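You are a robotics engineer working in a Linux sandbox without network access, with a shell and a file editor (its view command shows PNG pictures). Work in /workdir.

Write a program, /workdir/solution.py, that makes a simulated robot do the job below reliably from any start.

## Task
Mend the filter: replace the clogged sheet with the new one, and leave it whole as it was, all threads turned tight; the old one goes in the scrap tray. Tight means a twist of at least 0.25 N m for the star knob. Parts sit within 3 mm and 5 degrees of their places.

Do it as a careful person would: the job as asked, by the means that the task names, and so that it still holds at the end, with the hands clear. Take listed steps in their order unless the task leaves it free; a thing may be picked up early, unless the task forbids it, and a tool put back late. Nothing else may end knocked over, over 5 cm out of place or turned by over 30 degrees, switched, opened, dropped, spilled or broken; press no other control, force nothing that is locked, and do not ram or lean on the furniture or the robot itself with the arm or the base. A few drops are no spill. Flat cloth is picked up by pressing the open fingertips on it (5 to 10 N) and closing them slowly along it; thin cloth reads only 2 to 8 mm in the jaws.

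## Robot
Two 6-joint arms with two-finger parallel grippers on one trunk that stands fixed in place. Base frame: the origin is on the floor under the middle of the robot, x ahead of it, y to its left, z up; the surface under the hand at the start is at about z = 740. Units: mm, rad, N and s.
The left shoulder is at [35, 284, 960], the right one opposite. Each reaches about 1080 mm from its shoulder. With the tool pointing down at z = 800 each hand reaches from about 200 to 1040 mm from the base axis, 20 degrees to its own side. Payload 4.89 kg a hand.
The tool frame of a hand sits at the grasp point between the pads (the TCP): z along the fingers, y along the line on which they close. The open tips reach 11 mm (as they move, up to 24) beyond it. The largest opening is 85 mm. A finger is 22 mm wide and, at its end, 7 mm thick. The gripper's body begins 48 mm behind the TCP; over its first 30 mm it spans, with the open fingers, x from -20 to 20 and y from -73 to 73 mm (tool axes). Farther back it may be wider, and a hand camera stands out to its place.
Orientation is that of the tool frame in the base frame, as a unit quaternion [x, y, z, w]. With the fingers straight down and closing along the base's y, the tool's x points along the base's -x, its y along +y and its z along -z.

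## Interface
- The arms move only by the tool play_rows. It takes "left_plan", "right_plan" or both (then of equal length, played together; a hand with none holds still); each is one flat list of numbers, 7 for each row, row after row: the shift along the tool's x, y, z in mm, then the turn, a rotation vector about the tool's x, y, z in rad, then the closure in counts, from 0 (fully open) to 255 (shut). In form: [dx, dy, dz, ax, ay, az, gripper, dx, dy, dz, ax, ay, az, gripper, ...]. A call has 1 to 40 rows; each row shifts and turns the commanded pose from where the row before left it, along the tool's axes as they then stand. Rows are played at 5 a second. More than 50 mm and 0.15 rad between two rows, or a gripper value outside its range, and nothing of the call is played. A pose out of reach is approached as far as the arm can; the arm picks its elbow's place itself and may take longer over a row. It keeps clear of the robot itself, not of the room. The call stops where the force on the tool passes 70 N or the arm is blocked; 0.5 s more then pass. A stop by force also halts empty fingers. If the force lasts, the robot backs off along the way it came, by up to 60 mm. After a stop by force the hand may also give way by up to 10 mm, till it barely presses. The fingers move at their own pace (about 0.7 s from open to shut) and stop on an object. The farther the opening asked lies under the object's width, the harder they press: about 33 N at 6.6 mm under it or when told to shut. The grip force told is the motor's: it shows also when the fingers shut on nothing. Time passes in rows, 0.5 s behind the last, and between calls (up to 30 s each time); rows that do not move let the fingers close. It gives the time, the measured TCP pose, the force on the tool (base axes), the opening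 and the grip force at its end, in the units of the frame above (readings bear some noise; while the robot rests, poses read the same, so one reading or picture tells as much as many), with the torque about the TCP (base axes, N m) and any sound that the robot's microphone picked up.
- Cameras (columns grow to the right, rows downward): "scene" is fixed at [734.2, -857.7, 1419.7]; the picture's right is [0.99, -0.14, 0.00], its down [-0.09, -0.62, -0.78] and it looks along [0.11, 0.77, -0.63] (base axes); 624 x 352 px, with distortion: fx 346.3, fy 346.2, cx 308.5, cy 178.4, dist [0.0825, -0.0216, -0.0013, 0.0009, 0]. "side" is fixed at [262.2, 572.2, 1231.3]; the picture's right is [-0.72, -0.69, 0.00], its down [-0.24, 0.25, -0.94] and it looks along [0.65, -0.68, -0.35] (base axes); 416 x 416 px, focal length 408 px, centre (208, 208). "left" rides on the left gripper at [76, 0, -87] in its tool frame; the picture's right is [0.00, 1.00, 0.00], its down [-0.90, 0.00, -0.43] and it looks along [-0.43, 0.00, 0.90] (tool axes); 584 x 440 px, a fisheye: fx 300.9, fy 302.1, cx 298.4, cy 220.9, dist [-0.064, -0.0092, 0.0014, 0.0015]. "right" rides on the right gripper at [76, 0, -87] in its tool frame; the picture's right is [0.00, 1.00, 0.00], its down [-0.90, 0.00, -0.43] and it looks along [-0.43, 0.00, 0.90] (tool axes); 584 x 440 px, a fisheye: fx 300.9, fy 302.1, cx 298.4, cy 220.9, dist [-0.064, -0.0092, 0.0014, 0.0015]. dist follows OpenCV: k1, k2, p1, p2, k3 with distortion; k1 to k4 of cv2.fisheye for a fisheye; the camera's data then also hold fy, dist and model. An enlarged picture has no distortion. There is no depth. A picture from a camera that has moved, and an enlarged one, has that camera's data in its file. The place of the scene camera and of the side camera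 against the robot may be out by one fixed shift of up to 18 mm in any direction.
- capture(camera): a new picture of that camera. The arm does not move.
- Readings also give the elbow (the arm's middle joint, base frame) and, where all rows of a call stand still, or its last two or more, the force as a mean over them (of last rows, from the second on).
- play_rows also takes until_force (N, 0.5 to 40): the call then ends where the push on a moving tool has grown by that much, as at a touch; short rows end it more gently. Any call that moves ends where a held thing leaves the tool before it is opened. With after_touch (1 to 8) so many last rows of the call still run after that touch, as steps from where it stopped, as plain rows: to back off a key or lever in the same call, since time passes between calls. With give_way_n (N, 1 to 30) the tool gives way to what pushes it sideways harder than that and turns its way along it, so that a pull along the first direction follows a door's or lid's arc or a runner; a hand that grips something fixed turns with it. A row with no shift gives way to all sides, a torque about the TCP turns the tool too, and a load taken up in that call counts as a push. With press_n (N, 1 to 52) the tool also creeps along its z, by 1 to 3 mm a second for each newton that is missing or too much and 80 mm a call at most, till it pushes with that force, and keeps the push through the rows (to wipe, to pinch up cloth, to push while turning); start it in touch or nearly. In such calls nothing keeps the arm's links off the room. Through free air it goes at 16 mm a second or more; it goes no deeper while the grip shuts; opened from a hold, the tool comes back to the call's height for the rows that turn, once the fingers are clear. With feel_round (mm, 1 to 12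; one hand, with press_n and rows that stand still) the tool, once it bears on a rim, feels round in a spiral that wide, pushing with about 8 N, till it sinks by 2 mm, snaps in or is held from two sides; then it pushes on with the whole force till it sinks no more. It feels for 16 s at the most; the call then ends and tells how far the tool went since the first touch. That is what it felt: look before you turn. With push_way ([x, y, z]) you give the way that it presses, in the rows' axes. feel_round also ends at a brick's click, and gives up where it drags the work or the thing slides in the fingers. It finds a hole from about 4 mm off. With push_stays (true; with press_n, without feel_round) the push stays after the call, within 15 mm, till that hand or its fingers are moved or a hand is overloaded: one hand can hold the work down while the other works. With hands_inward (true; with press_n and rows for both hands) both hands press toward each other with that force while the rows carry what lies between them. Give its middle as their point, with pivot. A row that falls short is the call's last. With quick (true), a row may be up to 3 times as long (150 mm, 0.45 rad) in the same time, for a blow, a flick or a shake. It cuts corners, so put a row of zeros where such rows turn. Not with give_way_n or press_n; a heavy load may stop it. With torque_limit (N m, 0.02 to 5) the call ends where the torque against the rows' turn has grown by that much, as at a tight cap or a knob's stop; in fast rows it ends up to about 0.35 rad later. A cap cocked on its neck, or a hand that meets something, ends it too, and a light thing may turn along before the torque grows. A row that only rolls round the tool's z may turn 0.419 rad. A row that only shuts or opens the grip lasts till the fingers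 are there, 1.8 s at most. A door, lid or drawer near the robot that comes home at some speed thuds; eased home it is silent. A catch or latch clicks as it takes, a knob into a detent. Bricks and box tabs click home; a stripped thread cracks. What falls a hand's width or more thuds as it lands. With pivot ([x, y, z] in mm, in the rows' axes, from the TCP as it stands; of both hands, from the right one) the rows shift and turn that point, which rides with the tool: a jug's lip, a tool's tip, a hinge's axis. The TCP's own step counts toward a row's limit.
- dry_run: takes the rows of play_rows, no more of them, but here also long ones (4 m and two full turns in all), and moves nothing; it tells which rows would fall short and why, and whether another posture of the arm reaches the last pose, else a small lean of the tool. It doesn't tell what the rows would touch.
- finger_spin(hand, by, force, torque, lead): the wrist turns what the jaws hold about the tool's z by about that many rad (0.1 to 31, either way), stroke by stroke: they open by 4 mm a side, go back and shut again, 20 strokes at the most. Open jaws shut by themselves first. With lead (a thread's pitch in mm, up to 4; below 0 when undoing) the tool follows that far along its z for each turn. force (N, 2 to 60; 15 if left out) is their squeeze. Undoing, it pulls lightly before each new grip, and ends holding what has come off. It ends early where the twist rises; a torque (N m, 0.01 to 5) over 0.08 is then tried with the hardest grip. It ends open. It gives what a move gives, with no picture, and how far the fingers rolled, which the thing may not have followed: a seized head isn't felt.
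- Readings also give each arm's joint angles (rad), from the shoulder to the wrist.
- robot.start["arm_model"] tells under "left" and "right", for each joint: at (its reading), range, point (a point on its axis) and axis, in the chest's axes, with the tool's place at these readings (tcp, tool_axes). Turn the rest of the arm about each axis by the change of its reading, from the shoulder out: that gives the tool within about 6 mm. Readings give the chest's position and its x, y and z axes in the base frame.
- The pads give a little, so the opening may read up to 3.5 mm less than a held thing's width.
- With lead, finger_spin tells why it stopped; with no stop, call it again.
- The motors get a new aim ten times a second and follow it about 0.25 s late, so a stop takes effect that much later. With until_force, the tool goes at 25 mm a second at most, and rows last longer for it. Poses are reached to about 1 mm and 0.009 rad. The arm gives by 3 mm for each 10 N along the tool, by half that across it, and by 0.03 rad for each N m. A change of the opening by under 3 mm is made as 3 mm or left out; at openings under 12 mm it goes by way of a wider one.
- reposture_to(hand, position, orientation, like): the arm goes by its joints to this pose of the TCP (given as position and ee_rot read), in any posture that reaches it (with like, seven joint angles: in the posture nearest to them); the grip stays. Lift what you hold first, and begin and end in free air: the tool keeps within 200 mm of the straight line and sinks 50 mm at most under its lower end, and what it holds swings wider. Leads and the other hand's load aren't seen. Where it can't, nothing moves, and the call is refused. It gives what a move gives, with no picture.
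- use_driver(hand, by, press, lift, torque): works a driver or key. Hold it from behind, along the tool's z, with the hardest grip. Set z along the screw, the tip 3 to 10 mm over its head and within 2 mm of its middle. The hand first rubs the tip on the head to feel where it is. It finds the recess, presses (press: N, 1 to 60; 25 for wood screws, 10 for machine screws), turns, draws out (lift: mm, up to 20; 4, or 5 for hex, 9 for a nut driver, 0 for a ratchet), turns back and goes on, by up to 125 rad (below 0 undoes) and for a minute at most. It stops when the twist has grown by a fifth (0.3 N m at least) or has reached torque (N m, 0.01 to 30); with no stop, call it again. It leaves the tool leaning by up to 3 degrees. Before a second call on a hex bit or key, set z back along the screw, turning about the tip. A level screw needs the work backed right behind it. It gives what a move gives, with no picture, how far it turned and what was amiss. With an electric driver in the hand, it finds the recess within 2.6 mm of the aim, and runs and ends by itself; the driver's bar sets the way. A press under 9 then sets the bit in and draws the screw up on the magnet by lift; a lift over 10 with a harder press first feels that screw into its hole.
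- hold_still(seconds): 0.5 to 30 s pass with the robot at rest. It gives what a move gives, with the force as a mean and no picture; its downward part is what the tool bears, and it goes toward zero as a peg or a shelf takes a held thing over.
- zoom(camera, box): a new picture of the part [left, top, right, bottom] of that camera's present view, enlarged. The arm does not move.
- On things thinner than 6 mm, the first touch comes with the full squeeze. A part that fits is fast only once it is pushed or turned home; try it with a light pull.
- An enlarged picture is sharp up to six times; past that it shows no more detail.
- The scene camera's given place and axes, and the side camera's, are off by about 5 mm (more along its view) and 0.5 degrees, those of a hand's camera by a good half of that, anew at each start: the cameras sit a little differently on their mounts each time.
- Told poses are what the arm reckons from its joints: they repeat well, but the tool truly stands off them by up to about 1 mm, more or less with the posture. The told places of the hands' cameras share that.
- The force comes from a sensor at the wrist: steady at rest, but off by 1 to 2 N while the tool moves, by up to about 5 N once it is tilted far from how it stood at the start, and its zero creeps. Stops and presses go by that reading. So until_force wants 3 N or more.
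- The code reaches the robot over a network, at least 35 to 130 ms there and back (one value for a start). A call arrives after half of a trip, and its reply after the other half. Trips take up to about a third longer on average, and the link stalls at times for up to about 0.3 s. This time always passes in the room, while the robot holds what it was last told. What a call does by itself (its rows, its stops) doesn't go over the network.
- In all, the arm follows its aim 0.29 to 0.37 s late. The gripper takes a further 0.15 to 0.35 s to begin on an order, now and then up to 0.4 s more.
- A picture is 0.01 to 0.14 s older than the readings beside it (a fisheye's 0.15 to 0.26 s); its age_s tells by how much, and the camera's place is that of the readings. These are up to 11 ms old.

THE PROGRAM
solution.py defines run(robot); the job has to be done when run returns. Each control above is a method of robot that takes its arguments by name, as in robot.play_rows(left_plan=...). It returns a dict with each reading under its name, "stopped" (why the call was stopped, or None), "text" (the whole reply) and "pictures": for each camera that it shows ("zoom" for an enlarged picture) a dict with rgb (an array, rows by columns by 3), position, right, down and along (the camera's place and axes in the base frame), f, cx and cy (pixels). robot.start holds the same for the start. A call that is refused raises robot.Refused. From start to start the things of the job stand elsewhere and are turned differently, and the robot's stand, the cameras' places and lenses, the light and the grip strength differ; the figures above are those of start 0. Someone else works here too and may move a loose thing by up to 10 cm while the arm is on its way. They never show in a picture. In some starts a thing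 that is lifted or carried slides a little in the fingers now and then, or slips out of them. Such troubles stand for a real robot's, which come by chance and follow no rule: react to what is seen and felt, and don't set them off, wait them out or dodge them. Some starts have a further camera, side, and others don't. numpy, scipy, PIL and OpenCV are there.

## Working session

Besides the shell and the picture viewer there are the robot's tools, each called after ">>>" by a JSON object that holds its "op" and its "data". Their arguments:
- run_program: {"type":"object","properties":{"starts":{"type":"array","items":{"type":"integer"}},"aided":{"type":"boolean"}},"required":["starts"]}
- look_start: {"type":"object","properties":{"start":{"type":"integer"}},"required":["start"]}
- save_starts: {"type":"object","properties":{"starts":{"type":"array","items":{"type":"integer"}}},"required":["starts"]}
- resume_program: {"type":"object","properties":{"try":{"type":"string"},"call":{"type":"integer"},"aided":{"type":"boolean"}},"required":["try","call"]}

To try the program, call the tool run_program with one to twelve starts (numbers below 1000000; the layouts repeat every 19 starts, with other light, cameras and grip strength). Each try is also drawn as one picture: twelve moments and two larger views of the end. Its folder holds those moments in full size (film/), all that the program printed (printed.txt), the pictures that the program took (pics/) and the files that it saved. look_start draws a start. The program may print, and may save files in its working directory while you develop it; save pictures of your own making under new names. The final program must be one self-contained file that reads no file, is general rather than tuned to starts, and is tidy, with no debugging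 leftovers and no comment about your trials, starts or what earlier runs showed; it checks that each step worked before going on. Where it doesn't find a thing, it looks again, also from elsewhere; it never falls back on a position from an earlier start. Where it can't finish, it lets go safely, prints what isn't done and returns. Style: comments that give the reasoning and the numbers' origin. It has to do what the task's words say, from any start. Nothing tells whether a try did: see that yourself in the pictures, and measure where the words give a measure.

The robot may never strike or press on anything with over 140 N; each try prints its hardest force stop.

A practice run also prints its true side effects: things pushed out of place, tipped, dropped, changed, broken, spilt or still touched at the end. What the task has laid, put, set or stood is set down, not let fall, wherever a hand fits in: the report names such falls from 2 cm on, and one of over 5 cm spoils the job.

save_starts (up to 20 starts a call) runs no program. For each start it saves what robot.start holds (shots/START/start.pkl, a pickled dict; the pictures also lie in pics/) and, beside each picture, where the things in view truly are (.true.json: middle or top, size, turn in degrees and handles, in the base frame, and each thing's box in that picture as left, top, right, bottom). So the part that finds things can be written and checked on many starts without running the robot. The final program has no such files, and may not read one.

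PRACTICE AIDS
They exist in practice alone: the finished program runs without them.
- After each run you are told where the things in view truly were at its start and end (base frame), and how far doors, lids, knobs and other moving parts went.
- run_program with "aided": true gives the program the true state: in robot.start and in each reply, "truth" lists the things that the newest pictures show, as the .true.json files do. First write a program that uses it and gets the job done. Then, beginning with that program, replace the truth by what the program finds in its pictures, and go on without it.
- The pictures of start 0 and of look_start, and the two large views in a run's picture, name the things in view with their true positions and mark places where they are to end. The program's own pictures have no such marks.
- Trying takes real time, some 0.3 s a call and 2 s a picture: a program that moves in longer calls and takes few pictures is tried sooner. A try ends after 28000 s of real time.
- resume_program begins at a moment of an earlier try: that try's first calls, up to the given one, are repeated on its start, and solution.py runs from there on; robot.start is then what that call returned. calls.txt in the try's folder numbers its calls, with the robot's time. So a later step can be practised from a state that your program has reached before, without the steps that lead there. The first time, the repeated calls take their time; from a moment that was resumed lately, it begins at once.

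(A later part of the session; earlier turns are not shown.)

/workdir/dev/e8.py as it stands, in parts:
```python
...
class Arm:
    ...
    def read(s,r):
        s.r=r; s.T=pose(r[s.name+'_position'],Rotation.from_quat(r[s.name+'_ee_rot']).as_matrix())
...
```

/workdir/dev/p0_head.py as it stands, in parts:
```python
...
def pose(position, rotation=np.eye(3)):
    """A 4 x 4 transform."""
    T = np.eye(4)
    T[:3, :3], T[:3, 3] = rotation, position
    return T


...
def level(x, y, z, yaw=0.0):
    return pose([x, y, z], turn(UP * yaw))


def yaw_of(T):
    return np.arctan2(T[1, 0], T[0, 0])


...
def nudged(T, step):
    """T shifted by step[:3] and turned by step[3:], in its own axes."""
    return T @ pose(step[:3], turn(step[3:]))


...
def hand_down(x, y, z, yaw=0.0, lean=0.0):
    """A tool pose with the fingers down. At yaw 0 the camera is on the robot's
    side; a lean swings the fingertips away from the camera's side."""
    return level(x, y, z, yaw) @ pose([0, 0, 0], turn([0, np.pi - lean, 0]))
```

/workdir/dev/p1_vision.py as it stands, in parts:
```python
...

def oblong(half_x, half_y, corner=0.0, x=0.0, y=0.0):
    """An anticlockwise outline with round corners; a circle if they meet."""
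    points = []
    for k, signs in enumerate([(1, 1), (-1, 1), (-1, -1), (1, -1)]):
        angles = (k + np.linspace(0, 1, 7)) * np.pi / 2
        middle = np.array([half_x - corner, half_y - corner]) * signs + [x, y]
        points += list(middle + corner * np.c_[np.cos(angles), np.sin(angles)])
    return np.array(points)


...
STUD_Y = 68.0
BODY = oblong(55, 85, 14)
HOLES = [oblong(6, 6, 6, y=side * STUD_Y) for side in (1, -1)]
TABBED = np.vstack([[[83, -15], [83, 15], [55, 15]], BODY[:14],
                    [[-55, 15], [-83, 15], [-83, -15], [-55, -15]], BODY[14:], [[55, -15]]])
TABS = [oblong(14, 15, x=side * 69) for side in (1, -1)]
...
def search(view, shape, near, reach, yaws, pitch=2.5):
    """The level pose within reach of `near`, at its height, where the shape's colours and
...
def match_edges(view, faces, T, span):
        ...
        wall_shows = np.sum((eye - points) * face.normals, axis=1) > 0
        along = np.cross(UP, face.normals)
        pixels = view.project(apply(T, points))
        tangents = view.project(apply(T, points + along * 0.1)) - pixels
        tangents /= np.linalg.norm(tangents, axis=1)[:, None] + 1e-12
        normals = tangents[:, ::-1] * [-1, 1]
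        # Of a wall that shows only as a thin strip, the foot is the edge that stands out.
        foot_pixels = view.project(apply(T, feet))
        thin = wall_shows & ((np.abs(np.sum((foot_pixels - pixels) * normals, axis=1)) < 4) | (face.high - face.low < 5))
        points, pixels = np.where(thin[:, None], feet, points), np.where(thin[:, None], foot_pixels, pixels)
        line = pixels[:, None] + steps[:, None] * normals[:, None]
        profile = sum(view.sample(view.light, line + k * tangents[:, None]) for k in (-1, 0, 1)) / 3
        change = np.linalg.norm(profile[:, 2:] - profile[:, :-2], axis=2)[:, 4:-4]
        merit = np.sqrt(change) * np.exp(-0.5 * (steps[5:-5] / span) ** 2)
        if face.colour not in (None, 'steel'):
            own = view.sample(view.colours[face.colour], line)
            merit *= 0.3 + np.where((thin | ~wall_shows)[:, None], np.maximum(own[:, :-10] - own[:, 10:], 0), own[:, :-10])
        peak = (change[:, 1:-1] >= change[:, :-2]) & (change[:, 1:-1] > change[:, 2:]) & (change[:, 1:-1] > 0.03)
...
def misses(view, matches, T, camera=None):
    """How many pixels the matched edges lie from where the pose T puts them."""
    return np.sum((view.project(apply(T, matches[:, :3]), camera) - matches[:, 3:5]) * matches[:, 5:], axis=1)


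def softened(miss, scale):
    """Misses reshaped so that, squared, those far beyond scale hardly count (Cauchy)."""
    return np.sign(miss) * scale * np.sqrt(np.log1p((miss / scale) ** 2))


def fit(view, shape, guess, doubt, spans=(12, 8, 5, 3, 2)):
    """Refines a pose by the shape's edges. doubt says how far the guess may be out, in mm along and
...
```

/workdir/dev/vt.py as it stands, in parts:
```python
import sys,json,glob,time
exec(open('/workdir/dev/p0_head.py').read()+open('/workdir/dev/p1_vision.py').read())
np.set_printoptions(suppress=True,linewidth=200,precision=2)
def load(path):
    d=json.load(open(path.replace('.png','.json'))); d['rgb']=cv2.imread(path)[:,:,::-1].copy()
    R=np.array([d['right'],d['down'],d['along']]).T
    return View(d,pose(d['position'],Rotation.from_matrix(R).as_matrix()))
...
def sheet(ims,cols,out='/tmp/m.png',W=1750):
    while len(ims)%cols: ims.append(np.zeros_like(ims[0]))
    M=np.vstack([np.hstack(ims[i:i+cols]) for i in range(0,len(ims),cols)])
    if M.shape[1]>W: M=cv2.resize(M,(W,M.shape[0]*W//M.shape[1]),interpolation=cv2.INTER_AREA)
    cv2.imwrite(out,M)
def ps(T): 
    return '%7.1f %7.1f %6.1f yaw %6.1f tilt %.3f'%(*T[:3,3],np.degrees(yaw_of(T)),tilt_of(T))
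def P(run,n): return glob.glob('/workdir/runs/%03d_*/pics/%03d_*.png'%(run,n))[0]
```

View /tmp/m.png

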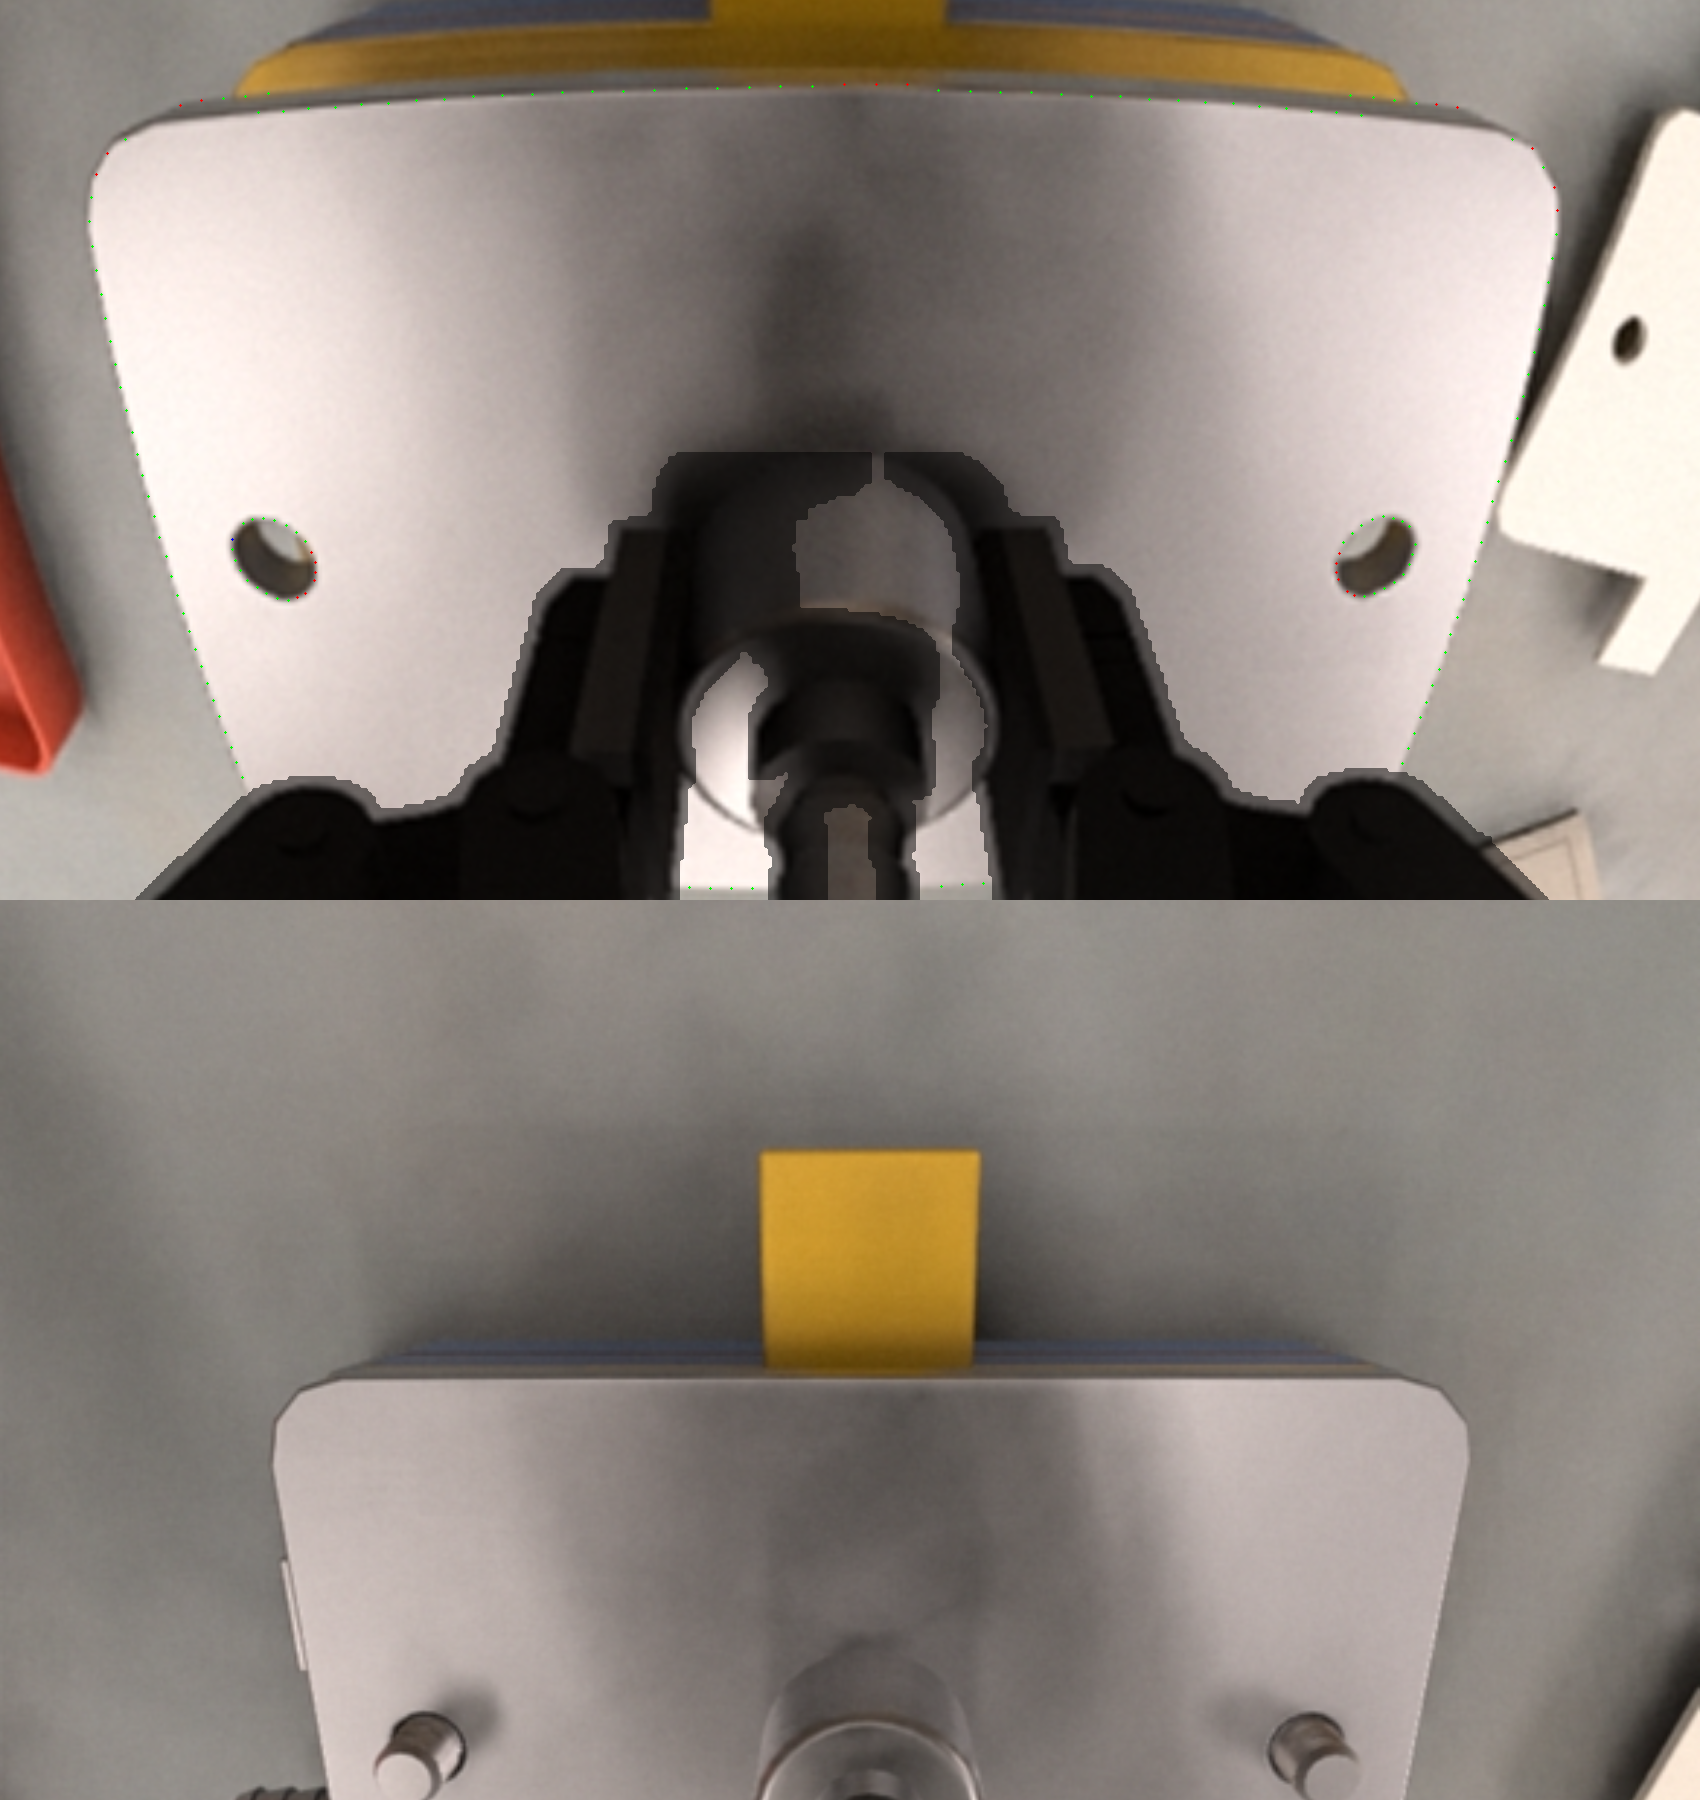

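```bash
cd /workdir; python3 - <<'E'
import re
s=open('dev/p1_vision.py').read()
s=s.replace('''def oblong(half_x, half_y, corner=0.0, x=0.0, y=0.0):
    """An anticlockwise outline with round corners; a circle if they meet."""''','''def oblong(half_x, half_y, corner=0.0, x=0.0, y=0.0, facets=6):
    """An anticlockwise outline with round corners; a circle if they meet."""''')
s=s.replace("np.linspace(0, 1, 7)","np.linspace(0, 1, facets + 1)")
s=s.replace("BODY = oblong(55, 85, 14)","BODY = oblong(55, 85, 14, facets=3)").replace("BODY[:14]","BODY[:8]").replace("BODY[14:]","BODY[8:]")
s=s.replace('''        thin = wall_shows & ((np.abs(np.sum((foot_pixels - pixels) * normals, axis=1)) < 4) | (face.high - face.low < 5))
''','''        strip = np.abs(np.sum((foot_pixels - pixels) * normals, axis=1))
        thin = wall_shows & ((strip < 4) | (face.high - face.low < 5)) & (face.colour != 'steel')
''')
open('dev/p1_vision.py','w').write(s)
E
cat > /tmp/t3.py <<'E'
exec(open('/workdir/dev/vt.py').read())
import re,pickle
for st in (2,3,7,13):
    d='/workdir/runs/011_start%d/'%st
    tr=[t for t in json.load(open(glob.glob('/workdir/shots/%d/pics/*scene.true.json'%st)[0]))['things'] if t['name']=='filter frame'][0]['centre']
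    caps=[l for l in open(d+'printed.txt') if l.startswith('cap')]
    for hand in ('right','left'):
        fs=[f for f in sorted(glob.glob(d+'pics/*_%s.png'%hand)) if '000_' not in f]
        tcps=[np.array(re.findall(r'\[([^\]]*)\]',l)[0].split(),float) for l in caps if hand in l]
        vs=[load(f) for f in fs]
        T,s=search(vs[0],'filter',(800,0,786),300,np.arange(-np.pi/2,np.pi/2,.1),pitch=3.5)
        T0,q,m=fit(vs[0],'filter',T,[5,5,5,.01,.01,.05],spans=(6,4,3,2))
        print(st,hand,'survey',ps(T),'%.2f'%s,ps(T0),'%.2f'%q,tr)
        M=[]
        for v in vs[1:]:
            T,s=search(v,'filter',T0[:3,3],25,yaw_of(T0)+np.arange(-.08,.09,.04))
            T2,q,m=fit(v,'filter',T,[5,5,5,.02,.02,.05]); M.append(m)
            #print('    ',ps(T2),'%.2f %.2f'%(s,q))
        Rm=np.array([[0,1,0],[-.9026,0,-.4305],[-.4305,0,.9026]]).T
        for mode in ('cam','tcp'):
            cams=[v.camera if mode=='cam' else pose(p+v.camera[:3,:3]@Rm.T@[76.3,0,-87],v.camera[:3,:3]) for v,p in zip(vs[1:],tcps[1:])]
            def res(x):
                F=level(*x[:4])
                return np.concatenate([softened(misses(v,m,F,nudged(c,x[4:])),.7) for v,m,c in zip(vs[1:5],M,cams)]+[x[4:]/[5,5,5,.01,.01,.01]])
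            x=least_squares(res,np.r_[T0[:3,3],yaw_of(T0),np.zeros(6)],x_scale=[1,1,1,.01,1,1,1,.01,.01,.01],loss='linear').x
            out=[]
            for v,c in zip(vs[1:],cams):
                old=v.camera; v.camera=nudged(c,x[4:])
                T2,q,m=fit(v,'filter',level(*x[:4]),[2,2,2,.001,.001,.02],spans=(4,3,2)); v.camera=old
                out.append('(%.1f %.1f %.1f %d|%.2f)'%(*(T2[:3,3]-x[:3]),1000*(yaw_of(T2)-x[3]),q))
            print('   ',mode,'err',x[:3]-[*tr[:2],786],'%.1f'%(x[3]*1e3),'mount',x[4:7],x[7:]*1e3,*out)
E
python3 /tmp/t3.py
```

```text
2 right survey   859.5   101.5  786.0 yaw    1.7 tilt 0.000 0.45   858.4   101.3  789.2 yaw   -0.1 tilt 0.006 0.73 [860.0, 100.0, 797.0]
    cam err [ 0.12  0.1  -1.12] -3.3 mount [-0.37 -0.78  5.8 ] [3.1  1.35 1.38] (0.1 -0.1 -0.1 0|0.59) (0.0 0.2 0.3 -2|0.64) (-0.0 -0.3 0.2 -1|0.73) (-0.1 0.1 -0.1 5|0.62) (-0.2 -0.4 0.5 0|0.57)
    tcp err [ 0.51 -0.23 -2.48] -3.8 mount [-0.62 -1.34  6.48] [1.95 1.75 2.25] (0.1 -0.1 -0.2 0|0.59) (0.0 0.1 0.3 -2|0.64) (-0.1 -0.4 0.2 -2|0.73) (-0.1 0.2 -0.0 5|0.62) (-0.4 -0.2 0.4 -1|0.59)
2 left survey   863.0    98.0  786.0 yaw    1.7 tilt 0.000 0.50   865.7    97.0  785.0 yaw    0.0 tilt 0.007 0.77 [860.0, 100.0, 797.0]
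    cam err [ 1.15 -0.17  0.35] -2.5 mount [ 2.12 -0.43 -3.27] [ 4.19 -1.86  0.54] (-0.0 -0.2 0.0 -3|0.60) (0.1 0.2 0.7 0|0.72) (0.1 -0.0 -0.1 -1|0.67) (-0.2 0.0 -0.5 3|0.68)
    tcp err [ 0.4  -0.55  0.36] -1.5 mount [ 2.33 -0.78 -2.79] [ 4.05 -2.73 -0.58] (0.0 -0.4 -0.0 -3|0.61) (0.0 -0.0 0.7 0|0.72) (-0.0 0.2 -0.1 -1|0.67) (-0.0 0.1 -0.3 3|0.69)
3 right survey   814.0    45.5  786.0 yaw    1.7 tilt 0.000 0.47   814.4    48.2  784.1 yaw    0.2 tilt 0.007 0.75 [810.0, 50.0, 797.0]
    cam err [ 0.1  -0.72 -0.79] -0.2 mount [ 0.7  -3.52 -3.38] [1.71 3.05 3.43] (0.2 -0.1 -0.3 0|0.60) (-0.1 -0.1 0.1 -1|0.65) (0.1 0.1 -0.1 0|0.67) (-0.0 -0.2 0.2 1|0.68) (0.2 -0.1 0.2 0|0.55)
    tcp err [-0.06 -0.38 -1.31] 0.8 mount [ 0.53 -3.67 -3.15] [1.95 3.67 2.52] (0.1 -0.0 -0.2 0|0.60) (-0.1 -0.1 0.0 -1|0.65) (0.1 0.1 -0.2 0|0.67) (0.0 -0.2 0.2 1|0.68) (-0.0 0.1 0.2 0|0.55)
3 left survey   807.0    45.5  786.0 yaw    1.7 tilt 0.000 0.53   811.0    42.6  782.5 yaw    0.0 tilt 0.005 0.74 [810.0, 50.0, 797.0]
    cam err [-1.01 -0.13 -1.5 ] -4.0 mount [ 4.46 -2.84 -1.8 ] [-7.18  1.35  1.07] (0.2 -0.3 -0.2 -2|0.63) (0.0 0.2 0.2 1|0.67) (0.1 0.1 0.1 -1|0.68) (-0.1 0.1 0.1 2|0.72)
    tcp err [-0.3   0.21 -0.96] -1.7 mount [ 4.01 -2.77 -1.81] [-6.89  4.06 -0.59] (0.2 -0.1 -0.2 -1|0.63) (0.0 0.1 0.3 1|0.68) (0.0 -0.0 -0.1 -1|0.68) (-0.1 0.1 0.1 3|0.71)
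7 right survey   863.0     0.0  786.0 yaw    1.7 tilt 0.000 0.45   861.1     0.9  788.3 yaw   -0.4 tilt 0.009 0.71 [860.0, 0.0, 797.0]
    cam err [0.62 0.53 0.4 ] -0.1 mount [-0.37 -1.48  3.19] [-0.27  4.22 -4.19] (0.1 0.0 -0.2 0|0.64) (-0.1 -0.1 -0.4 -1|0.68) (0.0 0.1 0.1 0|0.72) (0.0 -0.2 0.2 1|0.66) (0.2 -0.2 0.2 -1|0.55)
    tcp err [0.05 0.2  0.13] -0.3 mount [-0.41 -1.24  2.82] [-0.32  3.93 -3.86] (0.0 -0.1 -0.0 0|0.64) (0.0 -0.0 -0.2 -1|0.68) (-0.0 -0.0 0.0 0|0.72) (-0.1 0.1 0.1 1|0.67) (0.1 0.0 0.6 -1|0.53)
7 left survey   859.5     0.0  786.0 yaw    1.7 tilt 0.000 0.50   860.2     0.9  787.3 yaw    0.5 tilt 0.009 0.70 [860.0, 0.0, 797.0]
    cam err [ 1.09 -0.1  -0.53] 4.4 mount [-1.2  -0.11  2.88] [ 0.64  0.27 -1.87] (-0.1 0.2 0.1 0|0.62) (-0.2 -0.0 -0.4 0|0.65) (-0.1 0.0 0.3 0|0.70) (0.1 -0.2 -0.2 0|0.62)
    tcp err [0.72 0.91 0.32] 1.9 mount [-0.84 -0.03  2.58] [ 0.7  -1.39  0.48] (-0.3 0.1 0.4 0|0.63) (-0.1 0.0 -0.4 0|0.64) (0.0 0.0 0.1 0|0.70) (0.0 -0.1 -0.3 0|0.63)
13 right survey   859.5  -101.5  786.0 yaw    1.7 tilt 0.000 0.48   857.2  -101.9  788.8 yaw   -0.5 tilt 0.002 0.65 [860.0, -100.0, 797.0]
    cam err [-0.2  -0.11  0.33] -6.1 mount [-0.35 -0.16  2.91] [0.01 5.39 3.92] (-0.1 0.2 0.1 0|0.62) (-0.1 0.2 0.0 -1|0.64) (0.1 -0.1 -0.1 -1|0.68) (-0.0 -0.2 0.1 1|0.67) (-0.1 -0.1 0.7 -2|0.55)
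    tcp err [ 0.05 -0.31 -1.34] -4.4 mount [-0.17 -1.06  3.9 ] [-1.52  5.32  1.96] (0.2 0.1 -0.2 0|0.61) (-0.0 0.0 -0.1 -1|0.64) (0.0 -0.2 0.0 -1|0.67) (-0.0 -0.0 0.3 1|0.67) (0.1 0.1 0.4 -1|0.56)
13 left survey   849.0   -94.5  786.0 yaw    1.7 tilt 0.000 0.53   853.8  -102.3  780.7 yaw   -0.3 tilt 0.009 0.81 [860.0, -100.0, 797.0]
    cam err [ 0.12 -0.42 -2.85] 5.6 mount [-0.15  2.03  3.33] [ -6.26   1.35 -10.64] (0.1 -0.0 -0.2 -1|0.63) (-0.0 0.0 0.1 0|0.66) (0.0 0.0 0.0 1|0.72) (0.0 -0.1 0.0 0|0.69)
    tcp err [-0.45 -0.84 -2.87] 10.2 mount [-0.55  1.79  3.89] [ -6.14   4.02 -14.46] (0.1 0.0 -0.2 -1|0.62) (-0.0 0.2 0.1 0|0.66) (0.1 -0.1 -0.0 1|0.72) (-0.0 -0.1 0.0 0|0.69)
```

```bash
cd /workdir; python3 - <<'E'
import pickle
for s in range(19):
    d=pickle.load(open(f'shots/{s}/start.pkl','rb'))
    if s==0: print(list(d)); print(d['arm_model']['left'] if not isinstance(d['arm_model']['left'],dict) else {k:(v if k!='joints' else v[:2]) for k,v in d['arm_model']['left'].items()})
    print(s,d.get('chest position'),d['left_position'],d['right_position'],d['left_ee_rot'],d['right_ee_rot'])
E
cat > /tmp/t4.py <<'E'
exec(open('/workdir/dev/vt.py').read())
ims=[]
fs=[[f for f in sorted(glob.glob('/workdir/runs/011_start%d/pics/*_%s.png'%(st,h))) if '000_' not in f][0] for st in (2,3,7,13) for h in ('left','right')]+['/workdir/shots/%d/pics/000_left.png'%s for s in (10,8,16,3)]
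for f in fs:
    v=load(f)
    g=cv2.GaussianBlur(v.light.mean(axis=2),(0,0),1.0); rough=np.hypot(*np.gradient(g))
    free=v.colours['table']*(rough<0.02)*v.clear
    im=v.lens['rgb'][:,:,::-1].copy(); im[free<.5,1]//=3
    ims.append(im)
sheet(ims,4,W=1800)
for n,z in ((171,None),(177,None)):
    v=load(P(9,n)); C=v.camera; Rm=np.array([[0,1,0],[-.9026,0,-.4305],[-.4305,0,.9026]]).T
    tool=C@np.linalg.inv(pose([76,0,-87],Rm)); G=tool@np.linalg.inv(hand_down(-70,0,22))
    T,q,m=fit(v,'old sheet',G,[4,4,4,.02,.1,.02]); print(ps(G),ps(T),q,len(m))
E
python3 /tmp/t4.py
```

```text
['stopped', 'text', 'time_s', 'left_position', 'left_ee_rot', 'left_ft_force', 'left_ft_torque', 'left_width', 'left_gripper_force', 'left_joint angles', 'left_elbow', 'right_position', 'right_ee_rot', 'right_ft_force', 'right_ft_torque', 'right_width', 'right_gripper_force', 'right_joint angles', 'right_elbow', 'chest position', 'chest axes', 'pictures', 'arm_model']
{'at': [0.17942, 0.00855, 0.00017, 1.52524, 1.53327, 1.57149, 0.17925], 'range': [[-2.96706, 2.96706], [-1.65806, 1.95477], [0.0, 0.0], [0.03491, 2.86234], [-1.15192, 4.76475], [-2.96706, 2.96706], [-3.05433, 3.05433]], 'point': [[60.0, 420.0, 0.0], [35.4, 284.2, 0.0], [35.4, 284.2, 0.0], [62.3, 412.5, 425.0], [447.8, 342.5, 439.5], [425.1, 217.6, 439.5], [523.4, 199.8, 339.5]], 'axis': [[0.0, 0.0, -1.0], [0.1785, 0.9839, 0.0], [0.0, 0.0, 0.0], [0.1785, 0.9839, 0.0], [-0.1785, -0.9839, 0.0], [0.9839, -0.1785, -0.0004], [0.0003, -0.0007, 1.0]], 'slides': [False, False, False, False, False, False, False], 'tcp': [523.4, 199.9, 197.4], 'tool_axes': [[-1.0, 0.0003, 0.0003], [0.0003, 1.0, 0.0007], [-0.0003, 0.0007, -1.0]]}
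0 [-0.0, -0.1, 959.9] [523.3, 199.9, 1157.4] [590.9, -282.0, 1066.9] [0.0, 1.0, 0.0, 0.0] [0.0, 1.0, 0.0, 0.0]
1 [-0.1, 0.1, 959.9] [512.3, 229.2, 1088.0] [586.6, -281.0, 1109.2] [0.0, 1.0, 0.0, 0.001] [0.0, 1.0, 0.0, 0.0]
2 [-0.1, 0.1, 959.9] [581.1, 328.5, 1136.3] [548.9, -112.3, 1123.2] [0.0, 1.0, 0.0, 0.001] [0.001, 1.0, 0.0, 0.0]
3 [-0.0, 0.1, 960.0] [622.4, 352.1, 1154.1] [534.0, -170.5, 1130.7] [0.0, 1.0, 0.0, 0.0] [0.0, 1.0, 0.0, -0.001]
4 [-0.0, -0.1, 960.2] [520.7, 206.9, 1109.2] [521.7, -204.8, 1120.1] [0.0, 1.0, 0.0, 0.0] [0.0, 1.0, 0.001, 0.0]
5 [0.0, -0.1, 959.9] [594.0, 301.4, 1119.6] [543.9, -134.5, 1125.4] [0.0, 1.0, -0.001, -0.001] [0.0, 1.0, 0.0, -0.001]
6 [0.1, -0.1, 959.9] [573.3, 260.3, 1060.4] [548.9, -112.7, 1110.7] [0.001, 1.0, -0.001, 0.0] [0.0, 1.0, 0.0, 0.0]
7 [-0.1, -0.0, 959.9] [667.0, 289.2, 1050.2] [529.1, -185.2, 1050.0] [0.0, 1.0, 0.0, 0.001] [0.0, 1.0, 0.0, 0.0]
8 [0.1, -0.1, 960.1] [487.6, 276.9, 1133.2] [537.4, -158.8, 1048.9] [0.0, 1.0, 0.0, 0.0] [0.0, 1.0, 0.001, 0.001]
9 [-0.1, 0.0, 959.8] [580.4, 259.4, 1089.7] [605.8, -232.5, 1101.4] [0.0, 1.0, 0.0, 0.0] [0.0, 1.0, 0.0, 0.0]
10 [0.1, 0.1, 960.1] [543.2, 139.0, 1134.1] [609.3, -353.9, 1088.8] [0.0, 1.0, -0.001, 0.0] [0.0, 1.0, 0.0, 0.0]
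11 [0.1, 0.0, 959.9] [517.9, 216.7, 1145.4] [564.8, -218.8, 1144.1] [-0.001, 1.0, 0.0, 0.0] [0.0, 1.0, 0.0, 0.0]
12 [0.1, -0.1, 960.1] [609.6, 206.4, 1108.7] [668.4, -368.0, 1082.8] [0.0, 1.0, 0.0, 0.0] [0.0, 1.0, 0.0, 0.0]
13 [-0.1, -0.1, 959.9] [541.3, 143.0, 1126.3] [491.4, -270.0, 1137.4] [-0.001, 1.0, -0.001, -0.001] [0.0, 1.0, 0.0, 0.0]
14 [-0.0, -0.1, 960.2] [511.0, 230.4, 1083.9] [503.9, -245.6, 1102.4] [0.0, 1.0, 0.0, 0.0] [0.0, 1.0, 0.0, 0.0]
15 [0.1, -0.2, 959.8] [572.8, 270.6, 1095.9] [572.2, -281.0, 1086.5] [0.0, 1.0, 0.0, 0.0] [-0.003, 1.0, -0.003, -0.001]
16 [-0.1, 0.1, 960.0] [526.4, 192.9, 1147.8] [543.3, -283.5, 1084.1] [0.0, 1.0, 0.0, 0.0] [0.0, 1.0, 0.0, 0.0]
17 [0.2, 0.1, 960.1] [531.9, 176.9, 1053.2] [607.0, -292.1, 1062.0] [0.0, 1.0, 0.0, 0.0] [0.0, 1.0, 0.0, 0.0]
18 [-0.1, 0.1, 960.0] [556.5, 230.6, 1080.4] [532.9, -173.9, 1152.8] [0.0, 1.0, 0.0, 0.0] [0.0, 1.0, 0.0, 0.0]
  859.7   -49.3  844.9 yaw    0.2 tilt 0.024   862.2   -46.0  849.2 yaw    0.1 tilt 0.014 0.8478260869565217 42
  879.6  -367.4  745.3 yaw    0.2 tilt 0.024   881.9  -366.3  750.6 yaw   -2.0 tilt 0.048 0.4634146341463415 54
```

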